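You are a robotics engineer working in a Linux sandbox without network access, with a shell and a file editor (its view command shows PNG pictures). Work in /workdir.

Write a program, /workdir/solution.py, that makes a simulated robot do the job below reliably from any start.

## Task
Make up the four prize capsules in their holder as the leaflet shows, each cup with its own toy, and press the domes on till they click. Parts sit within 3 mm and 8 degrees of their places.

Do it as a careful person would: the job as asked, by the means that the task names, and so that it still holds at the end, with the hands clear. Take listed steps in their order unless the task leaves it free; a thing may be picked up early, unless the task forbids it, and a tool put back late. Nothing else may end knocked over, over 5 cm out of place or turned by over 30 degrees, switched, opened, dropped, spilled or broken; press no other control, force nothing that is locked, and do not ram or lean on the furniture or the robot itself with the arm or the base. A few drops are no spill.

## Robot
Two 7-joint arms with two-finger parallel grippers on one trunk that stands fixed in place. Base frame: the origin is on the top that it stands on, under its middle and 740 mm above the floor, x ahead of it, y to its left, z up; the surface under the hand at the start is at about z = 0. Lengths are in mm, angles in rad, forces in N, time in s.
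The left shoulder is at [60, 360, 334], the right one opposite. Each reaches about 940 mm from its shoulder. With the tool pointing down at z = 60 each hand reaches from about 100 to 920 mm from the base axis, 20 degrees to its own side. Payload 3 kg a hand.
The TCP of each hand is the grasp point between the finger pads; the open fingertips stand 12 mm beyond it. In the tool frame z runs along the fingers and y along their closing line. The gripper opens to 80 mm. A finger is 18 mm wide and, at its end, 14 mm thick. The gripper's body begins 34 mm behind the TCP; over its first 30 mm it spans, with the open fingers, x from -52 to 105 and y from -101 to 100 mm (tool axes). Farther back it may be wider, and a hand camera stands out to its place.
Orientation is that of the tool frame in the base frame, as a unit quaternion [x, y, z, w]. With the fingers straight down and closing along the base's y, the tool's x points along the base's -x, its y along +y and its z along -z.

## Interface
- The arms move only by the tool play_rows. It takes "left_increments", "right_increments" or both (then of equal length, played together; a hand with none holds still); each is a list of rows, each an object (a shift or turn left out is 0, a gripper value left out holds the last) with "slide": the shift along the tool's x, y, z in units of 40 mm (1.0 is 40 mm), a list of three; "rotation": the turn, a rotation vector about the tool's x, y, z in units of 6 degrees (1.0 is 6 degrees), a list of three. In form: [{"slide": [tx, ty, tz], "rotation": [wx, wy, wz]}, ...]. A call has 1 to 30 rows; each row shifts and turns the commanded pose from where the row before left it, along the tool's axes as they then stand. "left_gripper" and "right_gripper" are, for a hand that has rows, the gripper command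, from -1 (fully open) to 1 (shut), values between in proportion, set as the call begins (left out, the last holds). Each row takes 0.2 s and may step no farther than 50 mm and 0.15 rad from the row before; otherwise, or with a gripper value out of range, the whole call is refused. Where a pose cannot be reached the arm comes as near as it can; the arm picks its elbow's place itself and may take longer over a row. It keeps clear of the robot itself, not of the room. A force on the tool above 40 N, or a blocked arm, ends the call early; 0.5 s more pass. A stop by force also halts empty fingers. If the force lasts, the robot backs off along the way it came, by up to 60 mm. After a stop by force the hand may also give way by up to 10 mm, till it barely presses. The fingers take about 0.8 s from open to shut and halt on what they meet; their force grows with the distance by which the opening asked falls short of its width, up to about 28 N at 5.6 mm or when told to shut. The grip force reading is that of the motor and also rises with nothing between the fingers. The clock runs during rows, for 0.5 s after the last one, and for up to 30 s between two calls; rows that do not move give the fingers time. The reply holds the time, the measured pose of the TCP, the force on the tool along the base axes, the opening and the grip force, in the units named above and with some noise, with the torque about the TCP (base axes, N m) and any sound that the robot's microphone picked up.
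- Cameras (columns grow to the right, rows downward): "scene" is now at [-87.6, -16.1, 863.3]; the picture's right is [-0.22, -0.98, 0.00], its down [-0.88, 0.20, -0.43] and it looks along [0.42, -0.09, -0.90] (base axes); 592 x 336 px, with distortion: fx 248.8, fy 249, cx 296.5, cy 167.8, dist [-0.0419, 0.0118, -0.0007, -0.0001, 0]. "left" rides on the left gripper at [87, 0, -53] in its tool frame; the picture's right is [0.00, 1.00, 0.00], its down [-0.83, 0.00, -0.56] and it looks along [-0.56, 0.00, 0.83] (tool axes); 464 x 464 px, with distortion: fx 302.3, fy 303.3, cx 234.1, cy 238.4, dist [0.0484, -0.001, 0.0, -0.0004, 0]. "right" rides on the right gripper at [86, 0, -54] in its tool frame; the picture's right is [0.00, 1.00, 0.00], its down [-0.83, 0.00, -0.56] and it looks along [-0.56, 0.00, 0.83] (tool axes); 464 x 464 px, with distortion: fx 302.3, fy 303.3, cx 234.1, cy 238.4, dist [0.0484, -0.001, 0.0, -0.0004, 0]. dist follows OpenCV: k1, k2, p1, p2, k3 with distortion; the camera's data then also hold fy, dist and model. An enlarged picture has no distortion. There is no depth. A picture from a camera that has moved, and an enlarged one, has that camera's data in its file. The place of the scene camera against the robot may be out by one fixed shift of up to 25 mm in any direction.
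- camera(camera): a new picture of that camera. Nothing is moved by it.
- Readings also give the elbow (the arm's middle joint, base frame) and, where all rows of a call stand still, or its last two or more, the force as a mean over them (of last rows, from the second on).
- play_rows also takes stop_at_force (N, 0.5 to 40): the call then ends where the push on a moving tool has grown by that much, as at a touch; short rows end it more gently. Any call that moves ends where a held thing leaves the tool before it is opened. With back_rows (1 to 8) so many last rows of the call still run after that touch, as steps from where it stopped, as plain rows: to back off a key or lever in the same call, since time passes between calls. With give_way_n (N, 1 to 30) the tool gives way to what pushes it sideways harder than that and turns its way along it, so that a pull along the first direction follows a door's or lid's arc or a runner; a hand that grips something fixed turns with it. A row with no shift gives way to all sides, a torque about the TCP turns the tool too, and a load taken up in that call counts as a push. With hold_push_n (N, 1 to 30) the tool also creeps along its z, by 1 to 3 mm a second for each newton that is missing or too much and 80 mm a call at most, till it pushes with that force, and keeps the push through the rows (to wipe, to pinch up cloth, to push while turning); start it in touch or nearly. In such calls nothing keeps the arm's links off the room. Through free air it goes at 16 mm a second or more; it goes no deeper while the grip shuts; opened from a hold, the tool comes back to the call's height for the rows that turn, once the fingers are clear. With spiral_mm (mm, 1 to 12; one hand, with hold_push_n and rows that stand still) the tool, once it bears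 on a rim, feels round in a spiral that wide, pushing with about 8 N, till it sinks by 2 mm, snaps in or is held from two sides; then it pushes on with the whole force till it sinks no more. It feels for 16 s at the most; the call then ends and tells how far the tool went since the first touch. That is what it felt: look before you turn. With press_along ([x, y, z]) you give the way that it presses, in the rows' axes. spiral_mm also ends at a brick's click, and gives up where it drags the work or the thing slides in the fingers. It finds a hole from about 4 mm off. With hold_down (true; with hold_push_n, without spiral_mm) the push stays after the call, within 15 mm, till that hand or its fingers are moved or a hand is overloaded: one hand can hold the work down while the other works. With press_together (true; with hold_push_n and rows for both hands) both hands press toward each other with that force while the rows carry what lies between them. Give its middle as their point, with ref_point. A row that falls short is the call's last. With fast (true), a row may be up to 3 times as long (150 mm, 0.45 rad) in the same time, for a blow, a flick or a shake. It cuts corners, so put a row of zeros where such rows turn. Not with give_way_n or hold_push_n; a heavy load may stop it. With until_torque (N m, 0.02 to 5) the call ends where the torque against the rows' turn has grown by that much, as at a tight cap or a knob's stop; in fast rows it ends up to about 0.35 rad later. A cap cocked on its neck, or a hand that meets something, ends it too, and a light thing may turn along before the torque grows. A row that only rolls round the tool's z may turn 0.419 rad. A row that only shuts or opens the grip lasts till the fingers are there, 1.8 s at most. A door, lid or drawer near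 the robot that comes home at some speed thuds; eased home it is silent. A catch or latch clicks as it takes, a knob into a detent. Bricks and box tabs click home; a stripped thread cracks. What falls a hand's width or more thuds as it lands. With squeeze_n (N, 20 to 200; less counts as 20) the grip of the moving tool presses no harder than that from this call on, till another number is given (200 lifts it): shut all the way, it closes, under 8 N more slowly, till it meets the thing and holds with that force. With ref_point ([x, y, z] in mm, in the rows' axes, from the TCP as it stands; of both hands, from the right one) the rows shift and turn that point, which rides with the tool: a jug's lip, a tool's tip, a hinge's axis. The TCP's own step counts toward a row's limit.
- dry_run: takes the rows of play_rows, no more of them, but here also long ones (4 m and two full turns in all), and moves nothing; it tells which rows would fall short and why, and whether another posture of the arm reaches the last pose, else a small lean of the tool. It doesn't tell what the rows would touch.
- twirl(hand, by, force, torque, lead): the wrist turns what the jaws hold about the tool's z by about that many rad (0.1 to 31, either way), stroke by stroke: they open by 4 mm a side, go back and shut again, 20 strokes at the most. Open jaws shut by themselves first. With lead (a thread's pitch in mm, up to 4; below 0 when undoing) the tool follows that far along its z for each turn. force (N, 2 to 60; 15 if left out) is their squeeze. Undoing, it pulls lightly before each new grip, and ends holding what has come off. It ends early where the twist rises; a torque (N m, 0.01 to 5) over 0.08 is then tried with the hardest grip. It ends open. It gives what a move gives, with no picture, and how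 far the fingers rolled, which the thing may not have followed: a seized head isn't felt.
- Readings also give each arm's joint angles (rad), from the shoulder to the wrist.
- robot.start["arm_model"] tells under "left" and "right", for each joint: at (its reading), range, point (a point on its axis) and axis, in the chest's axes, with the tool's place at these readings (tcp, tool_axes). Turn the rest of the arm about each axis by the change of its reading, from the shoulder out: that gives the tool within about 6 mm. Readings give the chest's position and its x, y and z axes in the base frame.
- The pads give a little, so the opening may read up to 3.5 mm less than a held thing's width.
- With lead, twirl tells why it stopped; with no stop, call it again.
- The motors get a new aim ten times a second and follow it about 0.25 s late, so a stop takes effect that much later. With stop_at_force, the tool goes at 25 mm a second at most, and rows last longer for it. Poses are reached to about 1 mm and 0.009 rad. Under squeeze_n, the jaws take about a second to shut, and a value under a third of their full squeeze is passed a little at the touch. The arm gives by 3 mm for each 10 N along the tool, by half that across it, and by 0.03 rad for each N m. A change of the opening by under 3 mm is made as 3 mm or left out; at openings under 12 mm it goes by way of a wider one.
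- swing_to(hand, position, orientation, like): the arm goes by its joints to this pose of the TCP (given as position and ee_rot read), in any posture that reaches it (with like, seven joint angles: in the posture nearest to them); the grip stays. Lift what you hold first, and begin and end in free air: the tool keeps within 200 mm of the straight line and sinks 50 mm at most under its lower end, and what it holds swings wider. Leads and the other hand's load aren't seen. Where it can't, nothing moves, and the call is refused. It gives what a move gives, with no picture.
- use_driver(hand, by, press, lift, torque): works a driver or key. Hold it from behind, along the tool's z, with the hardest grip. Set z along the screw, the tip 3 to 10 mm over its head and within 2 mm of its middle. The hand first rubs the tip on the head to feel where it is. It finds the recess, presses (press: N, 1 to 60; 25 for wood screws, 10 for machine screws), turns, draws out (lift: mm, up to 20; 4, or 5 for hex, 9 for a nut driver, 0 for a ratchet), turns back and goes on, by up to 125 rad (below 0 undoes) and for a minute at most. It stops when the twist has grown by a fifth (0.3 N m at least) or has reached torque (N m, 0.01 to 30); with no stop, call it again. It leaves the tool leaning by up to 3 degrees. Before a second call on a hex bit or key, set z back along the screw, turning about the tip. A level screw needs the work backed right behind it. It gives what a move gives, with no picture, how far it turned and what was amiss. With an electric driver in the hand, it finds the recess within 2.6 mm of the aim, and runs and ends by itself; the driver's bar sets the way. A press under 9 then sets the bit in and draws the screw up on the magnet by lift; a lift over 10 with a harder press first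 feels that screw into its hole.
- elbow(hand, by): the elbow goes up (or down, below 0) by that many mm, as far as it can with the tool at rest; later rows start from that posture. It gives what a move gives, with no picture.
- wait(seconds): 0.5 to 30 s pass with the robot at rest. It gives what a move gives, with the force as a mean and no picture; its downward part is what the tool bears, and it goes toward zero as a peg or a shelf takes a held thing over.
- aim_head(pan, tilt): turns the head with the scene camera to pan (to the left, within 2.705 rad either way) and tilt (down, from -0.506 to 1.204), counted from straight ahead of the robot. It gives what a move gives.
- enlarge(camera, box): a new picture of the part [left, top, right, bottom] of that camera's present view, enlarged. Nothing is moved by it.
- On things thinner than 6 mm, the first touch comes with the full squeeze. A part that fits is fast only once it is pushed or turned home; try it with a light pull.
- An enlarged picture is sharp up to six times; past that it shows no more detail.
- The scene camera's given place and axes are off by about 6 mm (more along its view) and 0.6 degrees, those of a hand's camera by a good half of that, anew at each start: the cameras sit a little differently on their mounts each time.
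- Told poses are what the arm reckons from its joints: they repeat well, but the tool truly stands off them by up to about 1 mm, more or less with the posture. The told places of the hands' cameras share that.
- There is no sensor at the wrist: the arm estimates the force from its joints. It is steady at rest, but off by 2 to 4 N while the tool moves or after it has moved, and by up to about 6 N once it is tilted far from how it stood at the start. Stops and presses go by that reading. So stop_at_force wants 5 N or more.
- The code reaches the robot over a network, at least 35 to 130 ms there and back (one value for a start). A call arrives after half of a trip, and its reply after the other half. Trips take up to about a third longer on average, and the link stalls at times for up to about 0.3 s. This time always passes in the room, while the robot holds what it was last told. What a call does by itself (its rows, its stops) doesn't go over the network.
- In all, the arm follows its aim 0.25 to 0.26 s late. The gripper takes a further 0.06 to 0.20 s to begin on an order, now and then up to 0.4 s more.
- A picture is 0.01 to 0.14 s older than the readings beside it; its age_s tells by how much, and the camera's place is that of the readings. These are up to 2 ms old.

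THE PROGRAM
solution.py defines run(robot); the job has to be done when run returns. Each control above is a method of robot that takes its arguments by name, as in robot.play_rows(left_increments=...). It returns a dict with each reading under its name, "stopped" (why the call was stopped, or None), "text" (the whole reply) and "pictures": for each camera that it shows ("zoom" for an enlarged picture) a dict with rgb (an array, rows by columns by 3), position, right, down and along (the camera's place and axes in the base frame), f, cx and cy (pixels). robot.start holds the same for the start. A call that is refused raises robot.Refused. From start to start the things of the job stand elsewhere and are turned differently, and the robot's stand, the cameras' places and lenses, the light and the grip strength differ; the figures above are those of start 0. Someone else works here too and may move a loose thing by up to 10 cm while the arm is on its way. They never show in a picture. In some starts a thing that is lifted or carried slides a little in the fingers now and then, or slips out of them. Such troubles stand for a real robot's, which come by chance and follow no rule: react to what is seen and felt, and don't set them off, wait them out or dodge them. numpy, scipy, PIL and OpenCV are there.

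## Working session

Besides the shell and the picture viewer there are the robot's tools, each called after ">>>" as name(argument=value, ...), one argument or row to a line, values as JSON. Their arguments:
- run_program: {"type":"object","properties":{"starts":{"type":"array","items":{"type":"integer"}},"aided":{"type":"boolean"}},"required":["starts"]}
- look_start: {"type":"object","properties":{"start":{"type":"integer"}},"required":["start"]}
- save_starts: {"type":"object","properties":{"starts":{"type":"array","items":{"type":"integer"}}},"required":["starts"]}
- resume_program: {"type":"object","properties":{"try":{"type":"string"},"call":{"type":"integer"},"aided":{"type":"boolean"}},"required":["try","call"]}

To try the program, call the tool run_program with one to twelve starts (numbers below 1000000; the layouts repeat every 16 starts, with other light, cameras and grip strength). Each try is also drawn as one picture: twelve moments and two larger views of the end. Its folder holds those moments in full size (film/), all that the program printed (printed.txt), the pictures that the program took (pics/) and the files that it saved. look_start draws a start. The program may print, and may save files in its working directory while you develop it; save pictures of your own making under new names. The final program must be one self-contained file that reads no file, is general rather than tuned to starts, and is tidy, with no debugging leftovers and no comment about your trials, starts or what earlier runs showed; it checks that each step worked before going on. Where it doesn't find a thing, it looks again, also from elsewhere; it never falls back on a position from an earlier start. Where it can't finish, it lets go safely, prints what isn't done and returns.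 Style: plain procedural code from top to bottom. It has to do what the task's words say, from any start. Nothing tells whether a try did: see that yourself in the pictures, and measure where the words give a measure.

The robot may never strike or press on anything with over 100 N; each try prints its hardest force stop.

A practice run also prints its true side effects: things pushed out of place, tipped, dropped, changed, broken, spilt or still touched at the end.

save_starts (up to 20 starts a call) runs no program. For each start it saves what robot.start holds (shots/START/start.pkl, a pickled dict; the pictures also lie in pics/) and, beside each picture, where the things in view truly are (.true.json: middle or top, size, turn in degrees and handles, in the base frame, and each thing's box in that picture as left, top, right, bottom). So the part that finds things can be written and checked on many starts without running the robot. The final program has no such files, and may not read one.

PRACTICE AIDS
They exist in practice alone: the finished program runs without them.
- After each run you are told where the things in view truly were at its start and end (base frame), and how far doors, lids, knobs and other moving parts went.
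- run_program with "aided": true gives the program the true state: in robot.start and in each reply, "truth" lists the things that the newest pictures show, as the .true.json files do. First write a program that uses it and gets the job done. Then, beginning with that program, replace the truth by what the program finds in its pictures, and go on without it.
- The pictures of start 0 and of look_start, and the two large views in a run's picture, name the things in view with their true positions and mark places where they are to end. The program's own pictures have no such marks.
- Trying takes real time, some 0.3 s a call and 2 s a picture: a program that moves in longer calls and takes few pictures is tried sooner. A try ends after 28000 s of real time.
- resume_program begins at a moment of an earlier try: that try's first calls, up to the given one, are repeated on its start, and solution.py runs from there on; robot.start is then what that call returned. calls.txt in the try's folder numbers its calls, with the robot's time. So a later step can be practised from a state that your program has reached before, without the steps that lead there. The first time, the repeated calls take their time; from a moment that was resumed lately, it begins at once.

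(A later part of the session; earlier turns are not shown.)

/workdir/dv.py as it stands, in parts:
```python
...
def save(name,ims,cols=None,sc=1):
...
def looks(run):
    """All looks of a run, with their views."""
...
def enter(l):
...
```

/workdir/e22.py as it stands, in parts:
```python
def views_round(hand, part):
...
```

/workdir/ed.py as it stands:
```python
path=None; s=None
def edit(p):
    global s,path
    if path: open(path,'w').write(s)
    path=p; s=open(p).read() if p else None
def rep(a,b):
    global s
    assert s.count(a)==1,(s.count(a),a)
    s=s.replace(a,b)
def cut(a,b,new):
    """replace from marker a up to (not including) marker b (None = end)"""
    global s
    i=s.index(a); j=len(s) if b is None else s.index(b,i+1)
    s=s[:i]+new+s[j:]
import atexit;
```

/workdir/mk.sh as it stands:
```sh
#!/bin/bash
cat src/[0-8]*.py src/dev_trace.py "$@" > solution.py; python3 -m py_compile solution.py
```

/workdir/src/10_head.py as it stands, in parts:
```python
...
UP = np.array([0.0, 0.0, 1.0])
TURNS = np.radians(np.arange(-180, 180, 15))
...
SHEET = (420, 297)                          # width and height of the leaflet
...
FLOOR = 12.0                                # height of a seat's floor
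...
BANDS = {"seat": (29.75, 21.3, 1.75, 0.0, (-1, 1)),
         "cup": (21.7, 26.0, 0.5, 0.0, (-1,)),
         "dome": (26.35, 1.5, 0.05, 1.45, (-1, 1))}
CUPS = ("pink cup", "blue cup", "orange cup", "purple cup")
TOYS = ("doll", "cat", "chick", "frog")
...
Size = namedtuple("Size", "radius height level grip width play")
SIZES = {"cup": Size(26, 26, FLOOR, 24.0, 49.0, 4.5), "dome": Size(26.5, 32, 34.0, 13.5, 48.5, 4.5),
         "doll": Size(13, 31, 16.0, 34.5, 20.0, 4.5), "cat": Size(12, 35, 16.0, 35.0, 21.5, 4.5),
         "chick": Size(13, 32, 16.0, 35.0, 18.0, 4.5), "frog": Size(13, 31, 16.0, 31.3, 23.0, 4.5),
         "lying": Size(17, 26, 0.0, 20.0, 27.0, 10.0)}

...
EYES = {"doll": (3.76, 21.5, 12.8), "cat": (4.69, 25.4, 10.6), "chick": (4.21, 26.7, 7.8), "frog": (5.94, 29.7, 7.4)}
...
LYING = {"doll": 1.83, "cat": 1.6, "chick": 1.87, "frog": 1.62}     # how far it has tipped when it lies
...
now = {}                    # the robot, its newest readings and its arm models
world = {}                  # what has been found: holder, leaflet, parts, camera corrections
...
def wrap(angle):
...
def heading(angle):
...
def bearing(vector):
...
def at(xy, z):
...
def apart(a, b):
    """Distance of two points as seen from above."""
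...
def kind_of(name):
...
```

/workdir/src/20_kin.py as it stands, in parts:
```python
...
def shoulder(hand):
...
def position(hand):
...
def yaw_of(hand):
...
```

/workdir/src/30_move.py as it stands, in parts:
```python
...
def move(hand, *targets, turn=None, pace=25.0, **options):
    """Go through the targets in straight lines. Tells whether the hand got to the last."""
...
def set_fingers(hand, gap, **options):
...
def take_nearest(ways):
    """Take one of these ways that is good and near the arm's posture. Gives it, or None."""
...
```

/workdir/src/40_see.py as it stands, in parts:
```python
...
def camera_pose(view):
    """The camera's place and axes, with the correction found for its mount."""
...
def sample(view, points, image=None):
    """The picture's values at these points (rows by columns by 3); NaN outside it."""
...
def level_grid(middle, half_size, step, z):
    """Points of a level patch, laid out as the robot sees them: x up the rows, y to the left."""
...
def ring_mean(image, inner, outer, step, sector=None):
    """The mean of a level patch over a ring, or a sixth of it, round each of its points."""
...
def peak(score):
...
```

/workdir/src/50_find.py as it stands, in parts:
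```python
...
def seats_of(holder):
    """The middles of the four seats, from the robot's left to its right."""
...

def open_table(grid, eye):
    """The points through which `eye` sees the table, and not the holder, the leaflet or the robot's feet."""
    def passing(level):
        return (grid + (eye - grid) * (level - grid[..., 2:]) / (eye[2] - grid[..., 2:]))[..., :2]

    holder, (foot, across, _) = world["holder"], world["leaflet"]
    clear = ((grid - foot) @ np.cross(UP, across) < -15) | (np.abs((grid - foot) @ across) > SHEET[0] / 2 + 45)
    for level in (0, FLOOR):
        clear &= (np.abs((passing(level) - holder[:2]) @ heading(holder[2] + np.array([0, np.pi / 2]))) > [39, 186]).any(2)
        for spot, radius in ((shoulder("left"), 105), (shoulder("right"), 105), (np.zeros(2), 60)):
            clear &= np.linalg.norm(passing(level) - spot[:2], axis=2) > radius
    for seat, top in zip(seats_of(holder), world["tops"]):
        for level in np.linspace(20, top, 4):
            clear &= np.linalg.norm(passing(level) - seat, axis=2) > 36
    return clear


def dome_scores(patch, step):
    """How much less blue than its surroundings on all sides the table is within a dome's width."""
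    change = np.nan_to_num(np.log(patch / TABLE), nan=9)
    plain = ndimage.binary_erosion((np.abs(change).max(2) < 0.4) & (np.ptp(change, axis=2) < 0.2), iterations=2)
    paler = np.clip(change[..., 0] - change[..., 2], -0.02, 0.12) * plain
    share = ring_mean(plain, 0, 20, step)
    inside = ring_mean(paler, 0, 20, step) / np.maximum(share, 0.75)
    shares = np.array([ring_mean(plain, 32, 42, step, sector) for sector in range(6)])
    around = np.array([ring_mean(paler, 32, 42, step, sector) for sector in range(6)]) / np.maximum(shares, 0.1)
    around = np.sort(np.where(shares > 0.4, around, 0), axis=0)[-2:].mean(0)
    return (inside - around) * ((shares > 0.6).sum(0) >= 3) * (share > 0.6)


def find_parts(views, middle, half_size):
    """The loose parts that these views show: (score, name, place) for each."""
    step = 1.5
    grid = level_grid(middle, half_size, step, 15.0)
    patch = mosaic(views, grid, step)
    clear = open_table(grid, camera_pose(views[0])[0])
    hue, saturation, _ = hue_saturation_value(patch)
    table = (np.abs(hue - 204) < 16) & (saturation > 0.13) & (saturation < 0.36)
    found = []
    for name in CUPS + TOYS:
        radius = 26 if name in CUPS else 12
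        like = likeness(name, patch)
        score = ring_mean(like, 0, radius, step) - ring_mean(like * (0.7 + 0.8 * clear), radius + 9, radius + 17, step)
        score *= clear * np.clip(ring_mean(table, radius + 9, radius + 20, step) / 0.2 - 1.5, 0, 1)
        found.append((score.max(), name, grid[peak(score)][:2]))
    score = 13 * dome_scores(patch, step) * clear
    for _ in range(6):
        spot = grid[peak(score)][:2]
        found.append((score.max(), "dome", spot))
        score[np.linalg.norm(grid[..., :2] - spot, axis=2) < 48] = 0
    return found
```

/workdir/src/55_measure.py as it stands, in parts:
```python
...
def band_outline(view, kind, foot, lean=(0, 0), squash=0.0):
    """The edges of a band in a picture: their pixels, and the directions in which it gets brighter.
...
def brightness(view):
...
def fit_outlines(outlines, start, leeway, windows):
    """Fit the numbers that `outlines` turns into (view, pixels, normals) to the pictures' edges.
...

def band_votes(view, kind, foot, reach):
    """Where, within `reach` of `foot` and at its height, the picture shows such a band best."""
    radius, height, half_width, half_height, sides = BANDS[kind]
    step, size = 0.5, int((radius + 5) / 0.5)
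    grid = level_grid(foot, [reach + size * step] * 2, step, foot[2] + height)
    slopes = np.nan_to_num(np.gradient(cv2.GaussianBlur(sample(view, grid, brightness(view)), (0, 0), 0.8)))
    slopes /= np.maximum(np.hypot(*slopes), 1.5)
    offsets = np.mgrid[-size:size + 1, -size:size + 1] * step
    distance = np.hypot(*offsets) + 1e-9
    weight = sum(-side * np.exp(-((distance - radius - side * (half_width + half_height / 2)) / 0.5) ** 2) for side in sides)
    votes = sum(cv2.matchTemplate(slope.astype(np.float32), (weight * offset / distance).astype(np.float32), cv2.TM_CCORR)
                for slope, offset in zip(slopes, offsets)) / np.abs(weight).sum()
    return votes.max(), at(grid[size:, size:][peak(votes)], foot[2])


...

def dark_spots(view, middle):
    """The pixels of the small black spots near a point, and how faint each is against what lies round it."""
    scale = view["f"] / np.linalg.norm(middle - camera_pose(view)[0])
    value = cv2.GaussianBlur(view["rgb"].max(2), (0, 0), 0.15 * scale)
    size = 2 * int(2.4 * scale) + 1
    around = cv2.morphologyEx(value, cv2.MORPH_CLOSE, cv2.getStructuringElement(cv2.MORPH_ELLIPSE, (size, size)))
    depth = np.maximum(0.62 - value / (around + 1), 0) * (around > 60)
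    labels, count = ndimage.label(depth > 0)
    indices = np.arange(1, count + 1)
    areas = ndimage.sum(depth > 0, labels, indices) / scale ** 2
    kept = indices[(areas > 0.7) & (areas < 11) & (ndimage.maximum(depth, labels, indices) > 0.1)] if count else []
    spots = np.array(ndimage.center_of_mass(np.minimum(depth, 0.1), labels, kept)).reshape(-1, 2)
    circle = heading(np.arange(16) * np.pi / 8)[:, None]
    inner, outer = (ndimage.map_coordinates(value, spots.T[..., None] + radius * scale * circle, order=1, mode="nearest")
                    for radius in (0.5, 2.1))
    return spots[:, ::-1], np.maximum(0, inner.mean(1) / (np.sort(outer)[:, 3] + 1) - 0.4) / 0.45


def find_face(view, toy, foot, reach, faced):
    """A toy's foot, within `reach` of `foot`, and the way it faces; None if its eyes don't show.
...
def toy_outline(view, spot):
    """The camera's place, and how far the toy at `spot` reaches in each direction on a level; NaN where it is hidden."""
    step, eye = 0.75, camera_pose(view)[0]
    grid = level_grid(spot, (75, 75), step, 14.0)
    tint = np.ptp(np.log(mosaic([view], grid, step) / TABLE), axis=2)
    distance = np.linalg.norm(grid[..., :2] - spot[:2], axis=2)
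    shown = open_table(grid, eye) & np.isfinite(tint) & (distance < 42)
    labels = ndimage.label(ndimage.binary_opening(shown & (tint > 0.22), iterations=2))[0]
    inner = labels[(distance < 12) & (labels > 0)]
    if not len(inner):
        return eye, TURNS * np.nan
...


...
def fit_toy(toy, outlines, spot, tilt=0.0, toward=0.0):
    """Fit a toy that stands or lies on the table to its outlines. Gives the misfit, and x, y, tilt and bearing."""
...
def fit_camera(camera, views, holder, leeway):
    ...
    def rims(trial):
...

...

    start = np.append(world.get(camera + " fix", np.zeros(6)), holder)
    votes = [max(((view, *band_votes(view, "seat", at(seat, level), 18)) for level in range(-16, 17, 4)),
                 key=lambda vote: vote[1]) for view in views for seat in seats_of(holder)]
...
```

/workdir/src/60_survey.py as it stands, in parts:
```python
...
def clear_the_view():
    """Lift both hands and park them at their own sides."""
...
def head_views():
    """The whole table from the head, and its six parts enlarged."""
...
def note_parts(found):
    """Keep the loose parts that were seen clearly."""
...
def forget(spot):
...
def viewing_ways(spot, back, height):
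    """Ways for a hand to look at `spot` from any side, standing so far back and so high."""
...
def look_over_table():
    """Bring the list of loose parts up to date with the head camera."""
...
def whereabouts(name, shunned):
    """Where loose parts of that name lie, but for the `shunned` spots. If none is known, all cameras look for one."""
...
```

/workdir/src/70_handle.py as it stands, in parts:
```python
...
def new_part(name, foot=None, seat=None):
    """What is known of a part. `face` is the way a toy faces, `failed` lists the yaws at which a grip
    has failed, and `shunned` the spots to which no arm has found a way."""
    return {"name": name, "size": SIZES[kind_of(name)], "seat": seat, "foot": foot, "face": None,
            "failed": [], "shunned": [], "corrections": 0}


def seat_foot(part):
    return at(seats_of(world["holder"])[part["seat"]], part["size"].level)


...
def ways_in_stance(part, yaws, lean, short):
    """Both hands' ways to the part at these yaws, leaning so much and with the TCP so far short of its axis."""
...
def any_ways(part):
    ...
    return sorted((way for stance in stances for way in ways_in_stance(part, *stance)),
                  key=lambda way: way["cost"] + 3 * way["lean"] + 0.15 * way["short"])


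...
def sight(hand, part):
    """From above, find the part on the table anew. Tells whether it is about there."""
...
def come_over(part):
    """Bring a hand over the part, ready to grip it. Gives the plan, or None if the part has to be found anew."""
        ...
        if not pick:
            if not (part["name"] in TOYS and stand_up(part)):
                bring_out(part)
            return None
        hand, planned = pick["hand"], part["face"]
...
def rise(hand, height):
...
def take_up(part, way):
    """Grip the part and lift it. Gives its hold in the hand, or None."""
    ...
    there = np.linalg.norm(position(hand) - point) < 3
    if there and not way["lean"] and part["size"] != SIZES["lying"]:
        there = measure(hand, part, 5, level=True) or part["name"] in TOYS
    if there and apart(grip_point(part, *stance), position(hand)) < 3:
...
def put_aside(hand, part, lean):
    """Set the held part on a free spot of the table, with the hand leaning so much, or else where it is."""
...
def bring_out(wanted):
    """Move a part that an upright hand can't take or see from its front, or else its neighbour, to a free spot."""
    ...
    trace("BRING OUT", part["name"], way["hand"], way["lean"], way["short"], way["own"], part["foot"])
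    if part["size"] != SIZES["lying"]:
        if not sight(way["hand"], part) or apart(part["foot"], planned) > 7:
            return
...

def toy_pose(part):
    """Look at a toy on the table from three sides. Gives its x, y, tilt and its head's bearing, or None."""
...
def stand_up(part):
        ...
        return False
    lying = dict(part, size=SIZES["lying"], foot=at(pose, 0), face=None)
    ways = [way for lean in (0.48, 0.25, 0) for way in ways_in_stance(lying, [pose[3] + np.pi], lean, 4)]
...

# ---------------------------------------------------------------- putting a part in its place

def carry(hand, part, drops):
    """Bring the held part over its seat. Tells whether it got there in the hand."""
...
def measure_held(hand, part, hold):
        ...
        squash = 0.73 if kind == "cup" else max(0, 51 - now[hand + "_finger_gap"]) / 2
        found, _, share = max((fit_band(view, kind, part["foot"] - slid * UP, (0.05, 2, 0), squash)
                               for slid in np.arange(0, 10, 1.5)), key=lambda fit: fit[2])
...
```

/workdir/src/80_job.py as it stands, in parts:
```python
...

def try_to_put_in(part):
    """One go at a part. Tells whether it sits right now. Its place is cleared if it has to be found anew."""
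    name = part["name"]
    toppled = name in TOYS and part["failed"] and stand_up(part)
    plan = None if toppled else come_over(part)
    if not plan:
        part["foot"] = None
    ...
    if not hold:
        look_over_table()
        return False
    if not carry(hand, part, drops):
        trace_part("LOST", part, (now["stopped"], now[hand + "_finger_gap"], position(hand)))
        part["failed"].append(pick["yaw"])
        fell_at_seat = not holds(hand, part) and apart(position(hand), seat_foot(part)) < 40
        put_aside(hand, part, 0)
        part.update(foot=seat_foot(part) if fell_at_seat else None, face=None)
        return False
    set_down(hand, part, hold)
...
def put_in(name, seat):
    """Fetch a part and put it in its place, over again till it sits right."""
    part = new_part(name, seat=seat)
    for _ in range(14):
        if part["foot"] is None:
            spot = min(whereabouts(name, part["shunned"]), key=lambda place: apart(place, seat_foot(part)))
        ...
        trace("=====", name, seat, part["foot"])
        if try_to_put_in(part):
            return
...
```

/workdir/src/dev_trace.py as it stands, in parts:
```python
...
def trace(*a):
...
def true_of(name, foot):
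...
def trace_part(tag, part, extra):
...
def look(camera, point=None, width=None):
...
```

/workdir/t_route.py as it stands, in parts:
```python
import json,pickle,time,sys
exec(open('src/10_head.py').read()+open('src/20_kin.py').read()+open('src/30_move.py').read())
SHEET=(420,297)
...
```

View /workdir/tmp.png

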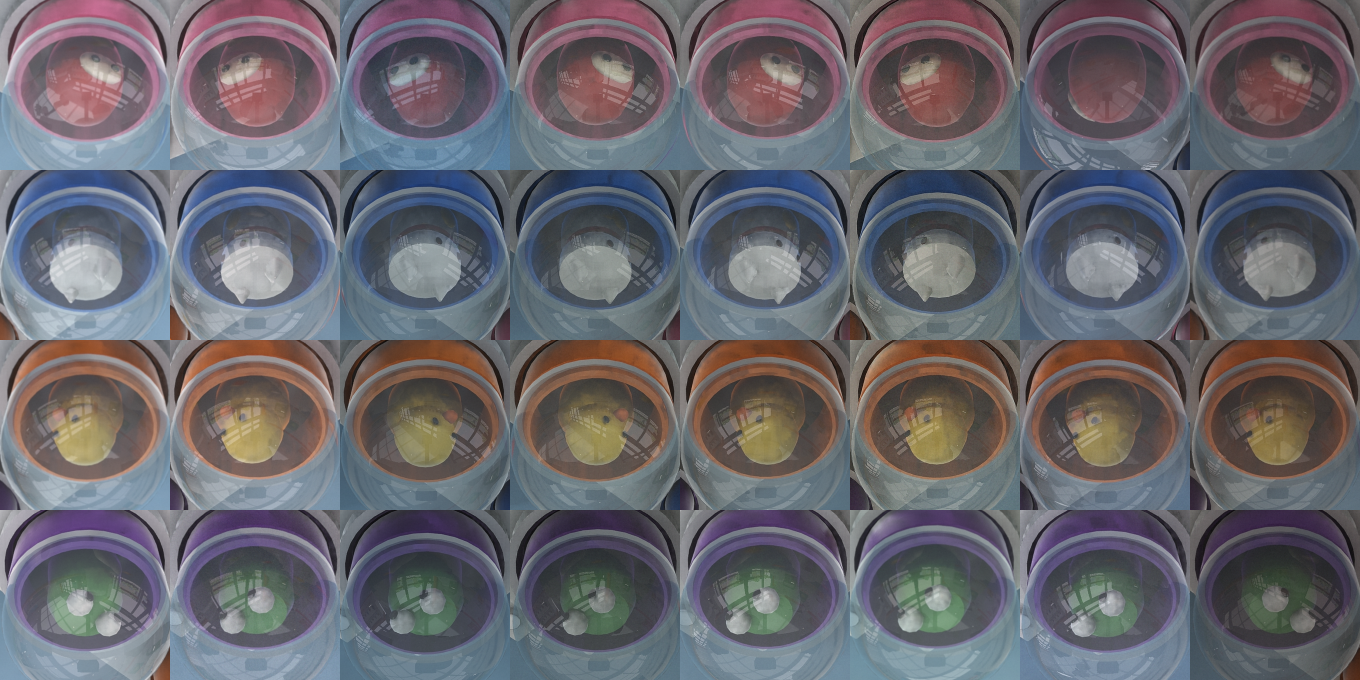

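```bash
cd /workdir
cat > p.py <<'E'
from ed import *
edit('src/10_head.py')
rep('''"lying": Size(17, 26, 0.0, 20.0, 27.0, 10.0)}''','''"lying toy": Size(17, 26, 0.0, 20.0, 27.0, 10.0),
         "tilted cup": Size(26, 30, 0.0, 28.0, 49.0, 9.0), "tilted dome": Size(26.5, 32, 0.0, 15.0, 47.0, 9.0)}''')
edit('src/70_handle.py')
rep('''part["size"] != SIZES["lying"]:
        there''','''is_level(part):
        there''')
rep('''    if part["size"] != SIZES["lying"]:
''','''    if is_level(part):
''')
rep('SIZES["lying"], foot','SIZES["lying toy"], foot')
rep('''def seat_foot(part):''','''def is_level(part):
    return part["size"] == SIZES[kind_of(part["name"])]


def seat_foot(part):''')
edit(None)
E
python3 p.py; cat > e26.py <<'E'


def true_now(name, near):
    clear_the_view()
    look("scene")
    return true_of(name, near)


def make_up_capsules():
    rng = np.random.default_rng(int(abs(world["holder"][0] * 1e6)) % 100000)
    H = world["holder"]
    def episode(name, seat, count):
        for k in range(count):
            part = new_part(name, seat=seat)
            plan = None
            for _ in range(3):
                part.update(foot=at(min(whereabouts(name, []), key=lambda p: apart(p, seat_foot(part))), 0))
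                plan = come_over(part)
                if plan: break
            if not plan: return
            pick, drops = plan
            hand = pick["hand"]
            if not take_up(part, pick) or not carry(hand, part, drops): continue
            rise(hand, position(hand)[2] + 1)
            end = position(hand)
            off = rng.uniform(22, 62) * heading(rng.uniform(0, 6.3))
            move(hand, end + at(off, 0))
            if name == "dome": move(hand, position(hand) - 8 * UP, pace=5, stop_at_force=8)
            here = position(hand)
            set_fingers(hand, now[hand + "_finger_gap"] + 7)
            set_fingers(hand, 70)
            now[hand]["load"] = 0.0
            rise(hand, 130)
            t = true_now(name, here)
            if not t:
                trace("DROP unseen"); return
            trace("DROP", name, (here - seat_foot(part)).round(), "->", (np.array(t["centre"]) - at(seat_foot(part), 0)).round(), t["tilt"], t["foot_top_z"])
            if t["tilt"] < 2 and t["foot_top_z"][0] < 1:
                note_parts([(1, name, np.array(t["centre"][:2]))]); continue
            head_views()
            spot = np.array(t["centre"][:2]) + rng.normal(0, 6, 2)
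            ways, n = viewing_ways(spot, 30, 130), 0
            while n < 3 and (way := take_nearest(ways)):
                look(way["hand"], at(spot, 20), 150); n += 1
                ways = [later for later in ways if abs(wrap(later["yaw"] - way["yaw"])) > 1.2]
            if t["tilt"] > 100: return
            kind = kind_of(name)
            z = max(0, t["centre"][2] + 9 * np.cos(np.radians(t["tilt"])) - 26) if kind == "cup" else max(0, t["foot_top_z"][0])
            bring_out(dict(part, size=SIZES["tilted " + kind], foot=at(t["centre"], z)))
            t = true_now(name, position(hand) if not world["loose"] else at(world["loose"][-1][1], 0))
            trace("AFTER", t and (t["centre"], t["tilt"]))
            if not t or t["tilt"] > 1 or t["foot_top_z"][0] > 1: return
            note_parts([(1, name, np.array(t["centre"][:2]))])
    for seat, name in enumerate(world["cups"]):
        try:
            episode(name, seat, 3)
            put_in(name, seat) if any(n == name for n, _ in world["loose"]) else 0
        except Stuck as e: trace("NOTE stuck", e)
    for seat in (0, 3, 1, 2):
        try: episode("dome", seat, 3)
        except Stuck as e: trace("NOTE stuck", e)
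E
./mk.sh e26.py
```

```text
(no output)
```

>>> run_program(
  starts=[58],
  aided=true,
)

```text
start 58: the program ran to its end; ended at 615 s after 435 calls; force stops 0; side effects: none; picture: runs/053_start58/film.png
truly, at the start (base frame, mm): pink capsule cup middle [257.0, 98.0, 13.0], turned -170.0 degrees; toy doll middle [469.0, -59.0, 16.0], turned -37.0 degrees; blue capsule cup middle [320.0, 425.0, 13.0], turned -54.0 degrees; toy cat middle [456.0, 64.0, 18.0], turned -99.0 degrees; orange capsule cup middle [436.0, 255.0, 13.0], turned 116.0 degrees; toy chick middle [422.0, -129.0, 16.0], turned -62.0 degrees; purple capsule cup middle [189.0, 218.0, 13.0], turned 127.0 degrees; toy frog middle [148.0, 38.0, 15.0], turned -135.0 degrees; clear capsule dome middle [425.0, -420.0, 16.0], turned 149.0 degrees; clear capsule dome middle [173.0, -211.0, 16.0], turned 71.0 degrees; clear capsule dome middle [267.0, -167.0, 16.0], turned -180.0 degrees; clear capsule dome middle [269.0, -301.0, 16.0], turned 69.0 degrees; capsule leaflet middle [623.0, -8.0, 133.0], turned -88.0 degrees
truly, at the end (base frame, mm):
```

```bash
cd /workdir && grep -h "DROP\|AFTER\|NOTE\|BRING\|STOPPED" runs/053*/trace.txt | cut -c1-130
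```

```text
[82] DROP pink cup [44. 23. 58.] -> [151.   3.  13.] 0 [0.0, 26.0]
[111] DROP pink cup [ 20. -11.  60.] -> [ 66. -33.  13.] 0 [0.0, 26.0]
[137] DROP pink cup [ -0. -23.  59.] -> [ -0. -24.  34.] 0 [21.0, 47.0]
[162] BRING OUT pink cup right 0 0 159.89 [340.  67.  17.]
[192] AFTER ([240.0, 139.0, 13.0], 0)
[261] DROP blue cup [-26. -16.  61.] -> [-85.  -5.  13.] 0 [0.0, 26.0]
[288] DROP blue cup [-36.   3.  61.] -> [-111.   13.   13.] 180 [0.0, 26.0]
[322] STOPPED swing_to stopped (left hand): the held thing left the tool; the commanded pose is now the measured one
[386] DROP purple cup [23. 47. 61.] -> [93. 25. 20.] 160 [-5.0, 45.0]
[439] DROP dome [40.  6. 21.] -> [102.  -5.  16.] 168 [-7.0, 40.0]
[492] DROP dome [34.  4. 20.] -> [ 83. -22.  17.] 156 [-12.0, 47.0]
[545] DROP dome [28. 15. 20.] -> [45.  7. 28.] 32 [-5.0, 60.0]
[561] BRING OUT dome right 0.42 16 275.32 [385.  18.   0.]
[572] NOTE grip failed dome True 0.0 [ 0.39 -0.68  0.04]
[585] AFTER ([425.0, -420.0, 16.0], 0)
[614] DROP unseen
[614] NOTE no way [386.5   9.    0. ]
[614] NOTE no way [386.5   9.    0. ]
[614] NOTE no way [386.5   9.    0. ]
```

```bash
cd /workdir
cat > t_x.py <<'E'
from dv import *
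L=[l for l in looks('runs/053_start58') if l['by']=='episode']
save('tmp.png',[cv2.resize(enter(l)['rgb'],(220,220),interpolation=cv2.INTER_AREA) for l in L],cols=6)
E
python3 t_x.py; awk '/DROP pink/{p=1} /===== blue/{p=0} p' runs/051_start27/trace.txt | grep -v "route\|swing " | cut -c1-150 | head -16
```

```text
[83] DROP pink cup 0 [38. 41. 58.] -> [134. 125.  13.] 180
[83] LOST pink cup [423.79 280.27   0.24] None (None, 0.0, array([351.6, 201.7,  69.4])) | err [-51.21 -34.73   0.24] tilt 180
[89] ===== pink cup 0 [340.85 190.14  12.  ]
[90] band pink cup [330.81 181.25  12.  ] None 0.31 | err [-144.19 -133.75   12.  ] tilt 180
[96] band pink cup [330.81 181.25  12.  ] None 0.14 | err [-144.19 -133.75   12.  ] tilt 180
[96] NOTE grip failed pink cup False 68.9 [-0.01  0.05 -0.1 ]
[106] ===== pink cup 0 [330.81 181.25  12.  ]
[113] band pink cup [330.95 175.19  12.  ] None 0.42 | err [-144.05 -139.81   12.  ] tilt 180
[118] band pink cup [330.95 175.19  12.  ] None 0.04 | err [-144.05 -139.81   12.  ] tilt 180
[118] NOTE grip failed pink cup False 68.9 [-0.15 -0.69 -0.1 ]
[128] ===== pink cup 0 [330.95 175.19  12.  ]
[135] band pink cup [338.54 172.14  12.  ] None 0.36 | err [-136.46 -142.86   12.  ] tilt 180
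[142] band pink cup [338.54 172.14  12.  ] None 0.06 | err [-136.46 -142.86   12.  ] tilt 180
[142] NOTE grip failed pink cup False 68.9 [ 0.26 -0.04 -0.  ]
[152] ===== pink cup 0 [338.54 172.14  12.  ]
[159] band pink cup [347.35 173.56  12.  ] None 0.46 | err [-127.65 -141.44   12.  ] tilt 180
```

View /workdir/tmp.png

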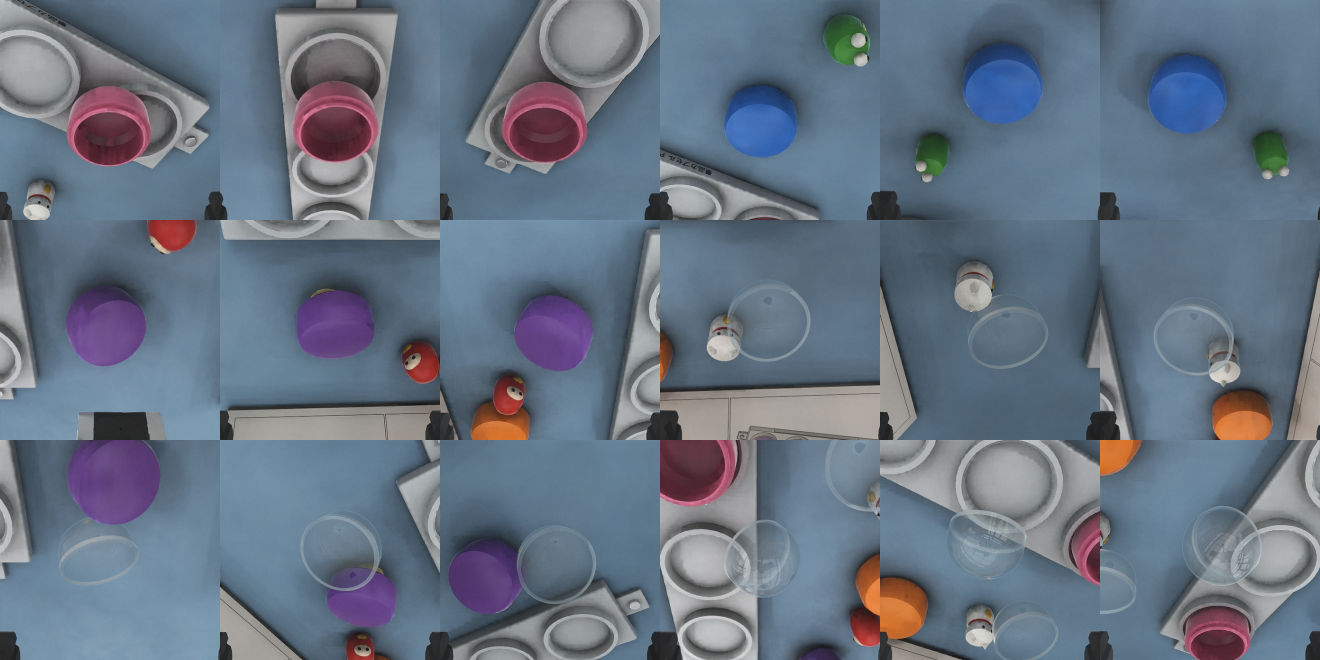

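```bash
cd /workdir && cat > t_sh.py <<'E'
import glob,re,collections,numpy as np
D=collections.defaultdict(list)
for f in sorted(sum([glob.glob(f'runs/{a}_*/trace.txt') for a in ('047','048','049','050','051','052','053')],[])):
    if '048_start26' in f: continue
    prev=''
    for l in open(f):
        m=re.match(r'\[\d+\] band (.*?) \[(.*?)\] None (\S+) \| err \[(.*?)\] tilt (\d+)',l)
        if m:
            foot=np.array(m[2].split(),float); err=np.array(m[4].split(),float)
            stage='low' if prev.startswith('band') else 'high'
            good=np.linalg.norm(err)<4 and int(m[5])<3
            D[(m[1].split()[-1],'seat' if foot[2]>6 else 'table',stage,bool(good))].append(float(m[3]))
        m=re.match(r'\[\d+\] dome on seat .*\] (\S+)$',l)
        if m: D[('dome on seat',)].append(float(m[1]))
        m=re.match(r'\[\d+\] under (\w+) .*\] (\S+)$',l)
        if m: D[('under',m[1])].append(float(m[2]))
        prev=l.split('] ',1)[-1]
for k in sorted(D,key=str): a=np.sort(D[k]); print(k,len(a),a[:6],np.median(a),a[-6:])
E
python3 t_sh.py
```

```text
('cup', 'seat', 'high', False) 28 [0.07 0.07 0.1  0.1  0.1  0.11] 0.31 [0.36 0.38 0.42 0.43 0.46 0.5 ]
('cup', 'seat', 'high', True) 193 [0.43 0.54 0.61 0.62 0.76 0.82] 1.0 [1. 1. 1. 1. 1. 1.]
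('cup', 'seat', 'low', False) 9 [0.04 0.06 0.08 0.12 0.14 0.15] 0.14 [0.12 0.14 0.15 0.15 0.29 0.32]
('cup', 'table', 'high', False) 6 [0.03 0.06 0.08 0.26 0.26 0.29] 0.17 [0.03 0.06 0.08 0.26 0.26 0.29]
('cup', 'table', 'high', True) 221 [0.42 0.42 0.47 0.51 0.58 0.58] 1.0 [1. 1. 1. 1. 1. 1.]
('cup', 'table', 'low', True) 213 [0.83 0.86 0.86 0.88 0.88 0.88] 1.0 [1. 1. 1. 1. 1. 1.]
('dome on seat',) 380 [0.24 0.43 0.44 0.5  0.52 0.54] 0.75 [0.91 0.92 0.92 0.92 0.92 0.92]
('dome', 'seat', 'high', False) 4 [0.17 0.21 0.26 0.31] 0.235 [0.17 0.21 0.26 0.31]
('dome', 'seat', 'high', True) 5 [0.56 0.68 0.7  0.72 0.74] 0.7 [0.56 0.68 0.7  0.72 0.74]
('dome', 'seat', 'low', False) 1 [0.24] 0.24 [0.24]
('dome', 'seat', 'low', True) 5 [0.79 0.8  0.81 0.81 0.81] 0.81 [0.79 0.8  0.81 0.81 0.81]
('dome', 'table', 'high', False) 17 [0.25 0.27 0.27 0.27 0.27 0.28] 0.28 [0.29 0.29 0.3  0.31 0.31 0.32]
('dome', 'table', 'high', True) 209 [0.35 0.35 0.36 0.37 0.37 0.38] 0.58 [0.92 0.93 0.94 0.94 0.94 0.97]
('dome', 'table', 'low', False) 3 [0.33 0.35 0.35] 0.35 [0.33 0.35 0.35]
('dome', 'table', 'low', True) 194 [0.89 0.9  0.9  0.91 0.91 0.92] 0.96 [0.99 0.99 0.99 0.99 0.99 0.99]
('under', 'cup') 646 [0.21 0.21 0.21 0.22 0.29 0.56] 0.94 [1. 1. 1. 1. 1. 1.]
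('under', 'seat') 842 [0.28 0.33 0.33 0.35 0.35 0.35] 0.47 [0.66 0.67 0.67 0.76 0.76 0.82]
```

```bash
cd /workdir && cat > p.py <<'E'
from ed import *
edit('src/55_measure.py')
cut('def band_votes(','def dark_spots','''def band_votes(views, kind, foot, reach, lean=(0, 0)):
    """Where, within `reach` of `foot` and in its plane, the pictures show such a band best."""
    radius, height, half_width, half_height, sides = BANDS[kind]
    step, size, tipped = 0.5, int((radius + 5) / 0.5), Rotation.from_rotvec([*lean, 0]).as_matrix()
    grid = foot + level_grid((0, 0), [reach + size * step] * 2, step, height) @ tipped.T
    slopes = [np.nan_to_num(np.gradient(cv2.GaussianBlur(sample(view, grid, brightness(view)), (0, 0), 0.8)))
              for view in views]
    slopes = np.mean([slope / np.maximum(np.hypot(*slope), 1.5) for slope in slopes], 0)
    offsets = np.mgrid[-size:size + 1, -size:size + 1] * step
    distance = np.hypot(*offsets) + 1e-9
    weight = sum(-side * np.exp(-((distance - radius - side * (half_width + half_height / 2)) / 0.5) ** 2) for side in sides)
    votes = sum(cv2.matchTemplate(slope.astype(np.float32), (weight * offset / distance).astype(np.float32), cv2.TM_CCORR)
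                for slope, offset in zip(slopes, offsets)) / np.abs(weight).sum()
    return votes.max(), grid[size:, size:][peak(votes)] - height * tipped[:, 2]


def fit_band(views, kind, foot, free, lean=(0, 0), squash=0.0):
    """A band's foot, its lean, and the share of it that shows there.

    `free` gives the leeway of its place, its height and its lean.
    """
    def outlines(trial):
        return [(view, *band_outline(view, kind, trial[:3], trial[3:], squash)) for view in views]

    numbers, share = fit_outlines(outlines, [*foot, *lean], np.repeat(free, (2, 1, 2)) + 1e-5, (6, 4, 2.5, 2))
    return numbers[:3], numbers[3:], share


def measure_band(view, kind, foot, reach, height=0.0, lean=0.0):
    """Fit a level band that lies within `reach` of `foot`, with so much leeway of its height and its lean."""
    return fit_band([view], kind, band_votes([view], kind, foot, reach)[1], (3, height, lean))


def find_tilted_band(views, kind, spot):
    """Fit a band that lies near `spot` at any height and with any lean up to an eighth of a turn."""
    leans = [lean for lean in product(np.arange(-0.75, 0.8, 0.15), repeat=2) if np.hypot(*lean) < 0.8]
    guesses = sorted(((*band_votes(views, kind, at(spot, level), 22, lean), lean)
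                      for level in range(0, 34, 4) for lean in leans), key=lambda guess: -guess[0])
    return max((fit_band(views, kind, foot, (3, 3, 0.1), lean) for _, foot, lean in guesses[:12]), key=lambda fit: fit[2])


''')
rep('''band_votes(view, "seat", at(seat, level), 18)''','''band_votes([view], "seat", at(seat, level), 18)''')
edit('src/70_handle.py')
rep('''fit_band(view, kind, part["foot"] - slid * UP, (0.05, 2, 0), squash)''','''fit_band([view], kind, part["foot"] - slid * UP, (0.05, 2, 0), squash=squash)''')
edit(None)
E
python3 p.py; cat > t_x.py <<'E'
from dv import *
L=[l for l in looks('runs/053_start58') if l['by']=='episode']
rng=np.random.default_rng(0)
for k in range(0,len(L),3):
    V=[enter(l) for l in L[k:k+3]]; l=L[k]; name=l['part']['name']
    t=true_of(name,l['point']); t0=time.time()
    f,lean,share=find_tilted_band(V,kind_of(name),l['point'][:2])
    print(name,t['centre'],t['tilt'],'->',f,np.degrees(np.hypot(*lean)).round(),round(share,2),round(time.time()-t0,1), 'two views', find_tilted_band(V[:2],kind_of(name),l['point'][:2])[::2])
E
python3 t_x.py
```

```text
pink cup [340.0, 67.0, 34.0] 0 -> [339.43  67.93  21.62] 1.0 0.79 8.1 two views (array([339.32,  68.01,  21.6 ]), np.float64(0.8263888888888888))
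blue cup [229.0, 24.0, 13.0] 180 -> [212.71  18.31  28.78] 32.0 0.26 6.3 two views (array([210.88,  15.64,  29.18]), np.float64(0.375))
purple cup [433.0, -124.0, 20.0] 160 -> [ 427.77 -124.84    9.3 ] 15.0 0.26 5.9 two views (array([ 428.17, -126.25,    6.94]), np.float64(0.3541666666666667))
dome [442.0, 86.0, 16.0] 168 -> [439.23  86.37  27.65] 10.0 0.34 6.6 two views (array([438.27,  87.12,  30.26]), np.float64(0.4340277777777778))
dome [423.0, -171.0, 17.0] 156 -> [ 426.32 -174.91   29.47] 24.0 0.55 6.7 two views (array([ 426.11, -175.13,   29.53]), np.float64(0.65625))
dome [385.0, 18.0, 28.0] 32 -> [376.42  17.37  13.66] 32.0 0.6 6.8 two views (array([376.3 ,  16.36,  14.3 ]), np.float64(0.6180555555555556))
```

```bash
cd /workdir && cat > p.py <<'E'
from ed import *
edit('src/10_head.py')
rep('''"lying toy": Size(17, 26, 0.0, 20.0, 27.0, 10.0),
         "tilted cup": Size(26, 30, 0.0, 28.0, 49.0, 9.0), "tilted dome": Size(26.5, 32, 0.0, 15.0, 47.0, 9.0)}''',
'''"toppled": Size(17, 26, 0.0, 20.0, 27.0, 10.0), "upturned": Size(26, 32, 0.0, 31.5, 48.0, 9.0)}''')
edit('src/70_handle.py')
rep('''    """What is known of a part. `face` is the way a toy faces, `failed` lists the yaws at which a grip
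    has failed, and `shunned` the spots to which no arm has found a way."""
    return {"name": name, "size": SIZES[kind_of(name)], "seat": seat, "foot": foot, "face": None,
''','''    """What is known of a part. `face` is the way a toy faces, and `tilt` a rotation vector. `failed` lists
    the yaws at which a grip has failed, and `shunned` the spots to which no arm has found a way."""
    return {"name": name, "size": SIZES[kind_of(name)], "seat": seat, "foot": foot, "face": None, "tilt": np.zeros(2),
''')
rep('''                  key=lambda way: way["cost"] + 3 * way["lean"] + 0.15 * way["short"])''',
'''                  key=lambda way: way["cost"] + 3 * way["lean"] + 0.15 * way["short"]
                  + 25 * abs(part["tilt"] @ heading(way["yaw"])))''')
cut('def toy_pose(part):','''

# ---------------------------------------------------------------- putting a part''','''def views_round(part):
    """Views of a part from up to three sides."""
    ways, views = viewing_ways(part["foot"], 30, 110), []
    while len(views) < 3 and (way := take_nearest(ways)):
        if not (views or part["name"] == "dome" or sight(way["hand"], part)):
            break
        views.append(look(way["hand"], at(part["foot"], 14), 4 * part["size"].radius + 55))
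        ways = [later for later in ways if abs(wrap(later["yaw"] - way["yaw"])) > 1.2]
    return views


def turn_over(part, yaws, lean, height):
    """Take a part with the hand leaning forward, and let it go at that height with the hand leaning back so much."""
    ways = [dict(way, cost=way["cost"] - 30 * ahead + 3 * sum(np.cos(yaw - np.array(part["failed"])) > 0.8))
            for ahead in (0.6, 0.48, 0.25, 0) for yaw in yaws for way in ways_in_stance(part, [yaw], ahead, 4)]
    way = take_nearest(ways)
    if not way:
        bring_out(part)
    elif take_up(part, way):
        trace("TURN", part["name"], way["lean"], now[way["hand"] + "_finger_gap"])
        now[way["hand"]]["load"] = height
        put_aside(way["hand"], part, lean)
        forget(part["foot"])
        look_over_table()


def stand_up(part, views):
    """If a toy has toppled, stand it up. Tells whether it had."""
    name = part["name"]
    outlines = [toy_outline(view, part["foot"]) for view in views]
    starts = [(0, 0)] + [(tilt, toward) for tilt in (LYING[name], 2.7) for toward in TURNS[::6]]
    pose = min((fit_toy(name, outlines, part["foot"], *start) for start in starts), key=lambda fit: fit[0])[1]
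    trace_part("POSE", part, np.degrees(pose[2:]))
    if abs(pose[2]) > 0.5:
        turn_over(dict(part, size=SIZES["toppled"], foot=at(pose, 0), face=None), [pose[3] + np.pi], -1.05, 26.0)
    return abs(pose[2]) > 0.5


def set_level(part, views):
    """If a cup or dome lies tilted or upside down, set it level on the table. Tells whether it did lie so."""
    kind, size = kind_of(part["name"]), part["size"]
    foot, lean, share = find_tilted_band(views, kind, part["foot"])
    tilt = np.linalg.norm(lean)
    trace_part("POSE", dict(part, foot=foot), (np.degrees(tilt), share))
    if kind == "cup" and share < 0.55:
        turn_over(dict(part, size=SIZES["upturned"]), TURNS[::3], -1.45, 55.0)
    elif share < 0.25:
        return False
    elif kind == "dome" and 22 < foot[2] < 33:
        yaws = bearing(lean) - np.pi / 2 + np.array([0, -0.6, 0.6])
        turn_over(dict(part, size=SIZES["upturned"], foot=at(foot, 0)), yaws, -1.45, 55.0)
    elif tilt > 0.05:
        sunk, axis = size.radius * np.sin(tilt), Rotation.from_rotvec([*lean, 0]).apply(UP)
        bring_out(dict(part, size=size._replace(grip=size.grip * axis[2] + sunk - 1, play=9.0), tilt=lean,
                       foot=at(foot + BANDS[kind][1] * axis, max(foot[2] - sunk, 0))))
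    else:
        part["foot"] = at(foot, max(foot[2], 0))
        return False
    return True


def set_upright(part):
    """Look at a loose part from all sides, and set it upright if it isn't. Tells whether there was need."""
    views = views_round(part) if part["foot"][2] < 6 else []
    return len(views) > 1 and (stand_up if part["name"] in TOYS else set_level)(part, views)
''')
rep('''            if not (part["name"] in TOYS and stand_up(part)):
                bring_out(part)
''','''            if part["foot"][2] < 6 and not (part["name"] in TOYS and set_upright(part)):
                bring_out(part)
''')
edit('src/80_job.py')
rep('''def try_to_put_in(part):
    """One go at a part. Tells whether it sits right now. Its place is cleared if it has to be found anew."""
    name = part["name"]
    toppled = name in TOYS and part["failed"] and stand_up(part)
    plan = None if toppled else come_over(part)
''','''def try_to_put_in(part, wary):
    """One go at a part. Tells whether it sits right now. Its place is cleared if it has to be found anew.

    When `wary`, it isn't taken for granted that the part stands upright.
    """
    name = part["name"]
    plan = None if wary and set_upright(part) else come_over(part)
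''')
rep('''        look_over_table()
        return False
    if not carry''','''        look_over_table()
        if len(part["failed"]) > 1:
            part["foot"] = None
        return False
    if not carry''')
rep('''        put_aside(hand, part, 0)
''','''        put_aside(hand, part, 0)
        look_over_table()
''')
rep('''    for _ in range(14):
        if part["foot"] is None:''','''    for go in range(14):
        if part["foot"] is None:''')
rep('''        if try_to_put_in(part):''','''        if try_to_put_in(part, go > 1 or part["failed"] or over_holder(part["foot"], part["size"].radius - 5)):''')
edit('src/50_find.py')
cut('def open_table(','def dome_scores','''def over_holder(points, margin=0.0):
    """Whether these points lie over the holder's plate, or within `margin` of it."""
    holder = world["holder"]
    offsets = np.abs((points[..., :2] - holder[:2]) @ heading(holder[2] + np.array([0, np.pi / 2])))
    return (offsets < np.add([35, 182], margin)).all(-1)


def shown_at(grid, eye):
    """The points through which `eye` sees the open table, and those through which it sees the holder or its load."""
    def passing(level):
        return (grid + (eye - grid) * (level - grid[..., 2:]) / (eye[2] - grid[..., 2:]))[..., :2]

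    foot, across, _ = world["leaflet"]
    table = ((grid - foot) @ np.cross(UP, across) < -15) | (np.abs((grid - foot) @ across) > SHEET[0] / 2 + 45)
    holder = over_holder(passing(0), 4) | over_holder(passing(FLOOR), 4)
    for level, (spot, radius) in product((0, FLOOR), ((shoulder("left"), 105), (shoulder("right"), 105), (0 * UP, 60))):
        table &= np.linalg.norm(passing(level) - spot[:2], axis=2) > radius
    for seat, top in zip(seats_of(world["holder"]), world["tops"]):
        for level in np.linspace(20, top, 4):
            holder |= np.linalg.norm(passing(level) - seat, axis=2) < 36
    return table & ~holder, holder


''')
rep('''    """The loose parts that these views show: (score, name, place) for each."""''','''    """The parts that these views show on the table, and cups also on the holder: (score, name, place) for each."""''')
rep('''    clear = open_table(grid, camera_pose(views[0])[0])
''','''    clear, holder = shown_at(grid, camera_pose(views[0])[0])
''')
rep('''        radius = 26 if name in CUPS else 12
''','''        radius, also = (26, holder) if name in CUPS else (12, False)
''')
rep('''        score *= clear * np.clip(ring_mean(table, radius + 9''','''        score *= (clear | also) * np.clip(ring_mean(table | also, radius + 9''')
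edit('src/55_measure.py')
rep('open_table(grid, eye) &','shown_at(grid, eye)[0] &')
edit(None)
E
python3 p.py; cat runs/04[789]_*/trace.txt runs/052*/trace.txt | grep -a "] face" | awk '{z=$0; sub(/\] (None|-?[0-9.]+) (True|False).*/,"",z); n=split(z,a," "); h=(a[n]+0>40)?"held":(a[n]+0>6)?"seat":"table"; r=($0~/ True/)?"T":"F"; c[h" "$3" "r]++} END{for(k in c) print k,c[k]}' | sort
```

```text
held cat F 2
held cat T 42
held chick F 3
held chick T 41
held doll F 1
held doll T 43
held frog F 11
held frog T 32
seat cat F 3
seat cat T 47
seat chick T 46
seat doll T 55
seat frog F 7
seat frog T 99
table cat F 37
table cat T 137
table chick F 13
table chick T 135
table doll F 29
table doll T 132
table frog F 9
table frog T 130
```

```bash
cd /workdir && cat > t_x.py <<'E'
from dv import *
ims=[]
for r in sorted(sum([glob.glob(f'runs/{a}_*') for a in ('047','048','049','052')],[])):
    if '048_start26' in r: continue
    T=[l for l in open(r+'/trace.txt') if re.match(r'\[\d+\] face \w+ \[.* 16\.\s*\] \S+ False',l)]
    if not T: continue
    for l in looks(r):
        if l['by']=='measure' and l['part']['name'] in TOYS and l['part']['foot'][2]==16:
            v=enter(l); p=l['part']; reach=(l['width']-36)/2
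            if find_face(v,p['name'],p['foot'],reach,p['face']) is None:
                t=true_of(p['name'],p['foot'])
                px,faint=dark_spots(v,p['foot']+EYES[p['name']][1]*UP)
                print(r[5:],round(now['t']),l['from'],p['name'],reach,(t['centre'][:2]-p['foot'][:2]).round(1),round(np.degrees(yaw_of(l['camera']))),faint)
                ims.append(cv2.resize(v['rgb'],(250,250)))
save('tmp.png',ims,cols=5)
E
python3 t_x.py
```

```text
047_start20 397 try_to_put_in frog 6.0 [ 2.1 -2.9] -46 [0.65 0.   1.15 1.36]
047_start21 244 try_to_put_in cat 6.0 [-0.7  0.6] -30 [1.95 0.91 0.86 1.22 1.73 0.   0.88]
047_start31 314 try_to_put_in frog 6.0 [ 0.3 -2. ] 45 [1.53 0.95 1.38 1.09 0.07 1.18 1.38 0.44]
048_start36 386 try_to_put_in frog 6.0 [-0.2  0.5] -46 [0.09 0.92 1.66 0.   1.21 1.  ]
049_start34 229 try_to_put_in cat 6.0 [-0.4  0.4] -30 [1.11 0.9  1.39 0.67 1.29 0.93 0.   1.21]
049_start42 287 try_to_put_in frog 6.0 [ 6.4 -2.2] -1 [1.51 1.05 0.13 0.12]
049_start47 323 try_to_put_in frog 6.0 [0.3 0.8] 46 [1.74 2.02 1.89 0.   1.37 0.53]
052_start51 256 try_to_put_in cat 6.0 [-0.2 -0.9] -33 [2.09 0.82 1.   0.65 1.47 1.58 0.   0.88]
052_start52 398 try_to_put_in frog 6.0 [-5.   3.7] -46 [1.43 0.05 1.01 0.99]
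052_start56 311 try_to_put_in frog 6.0 [-6.4 -1.6] 0 [1.43 1.11 0.   0.03]
```

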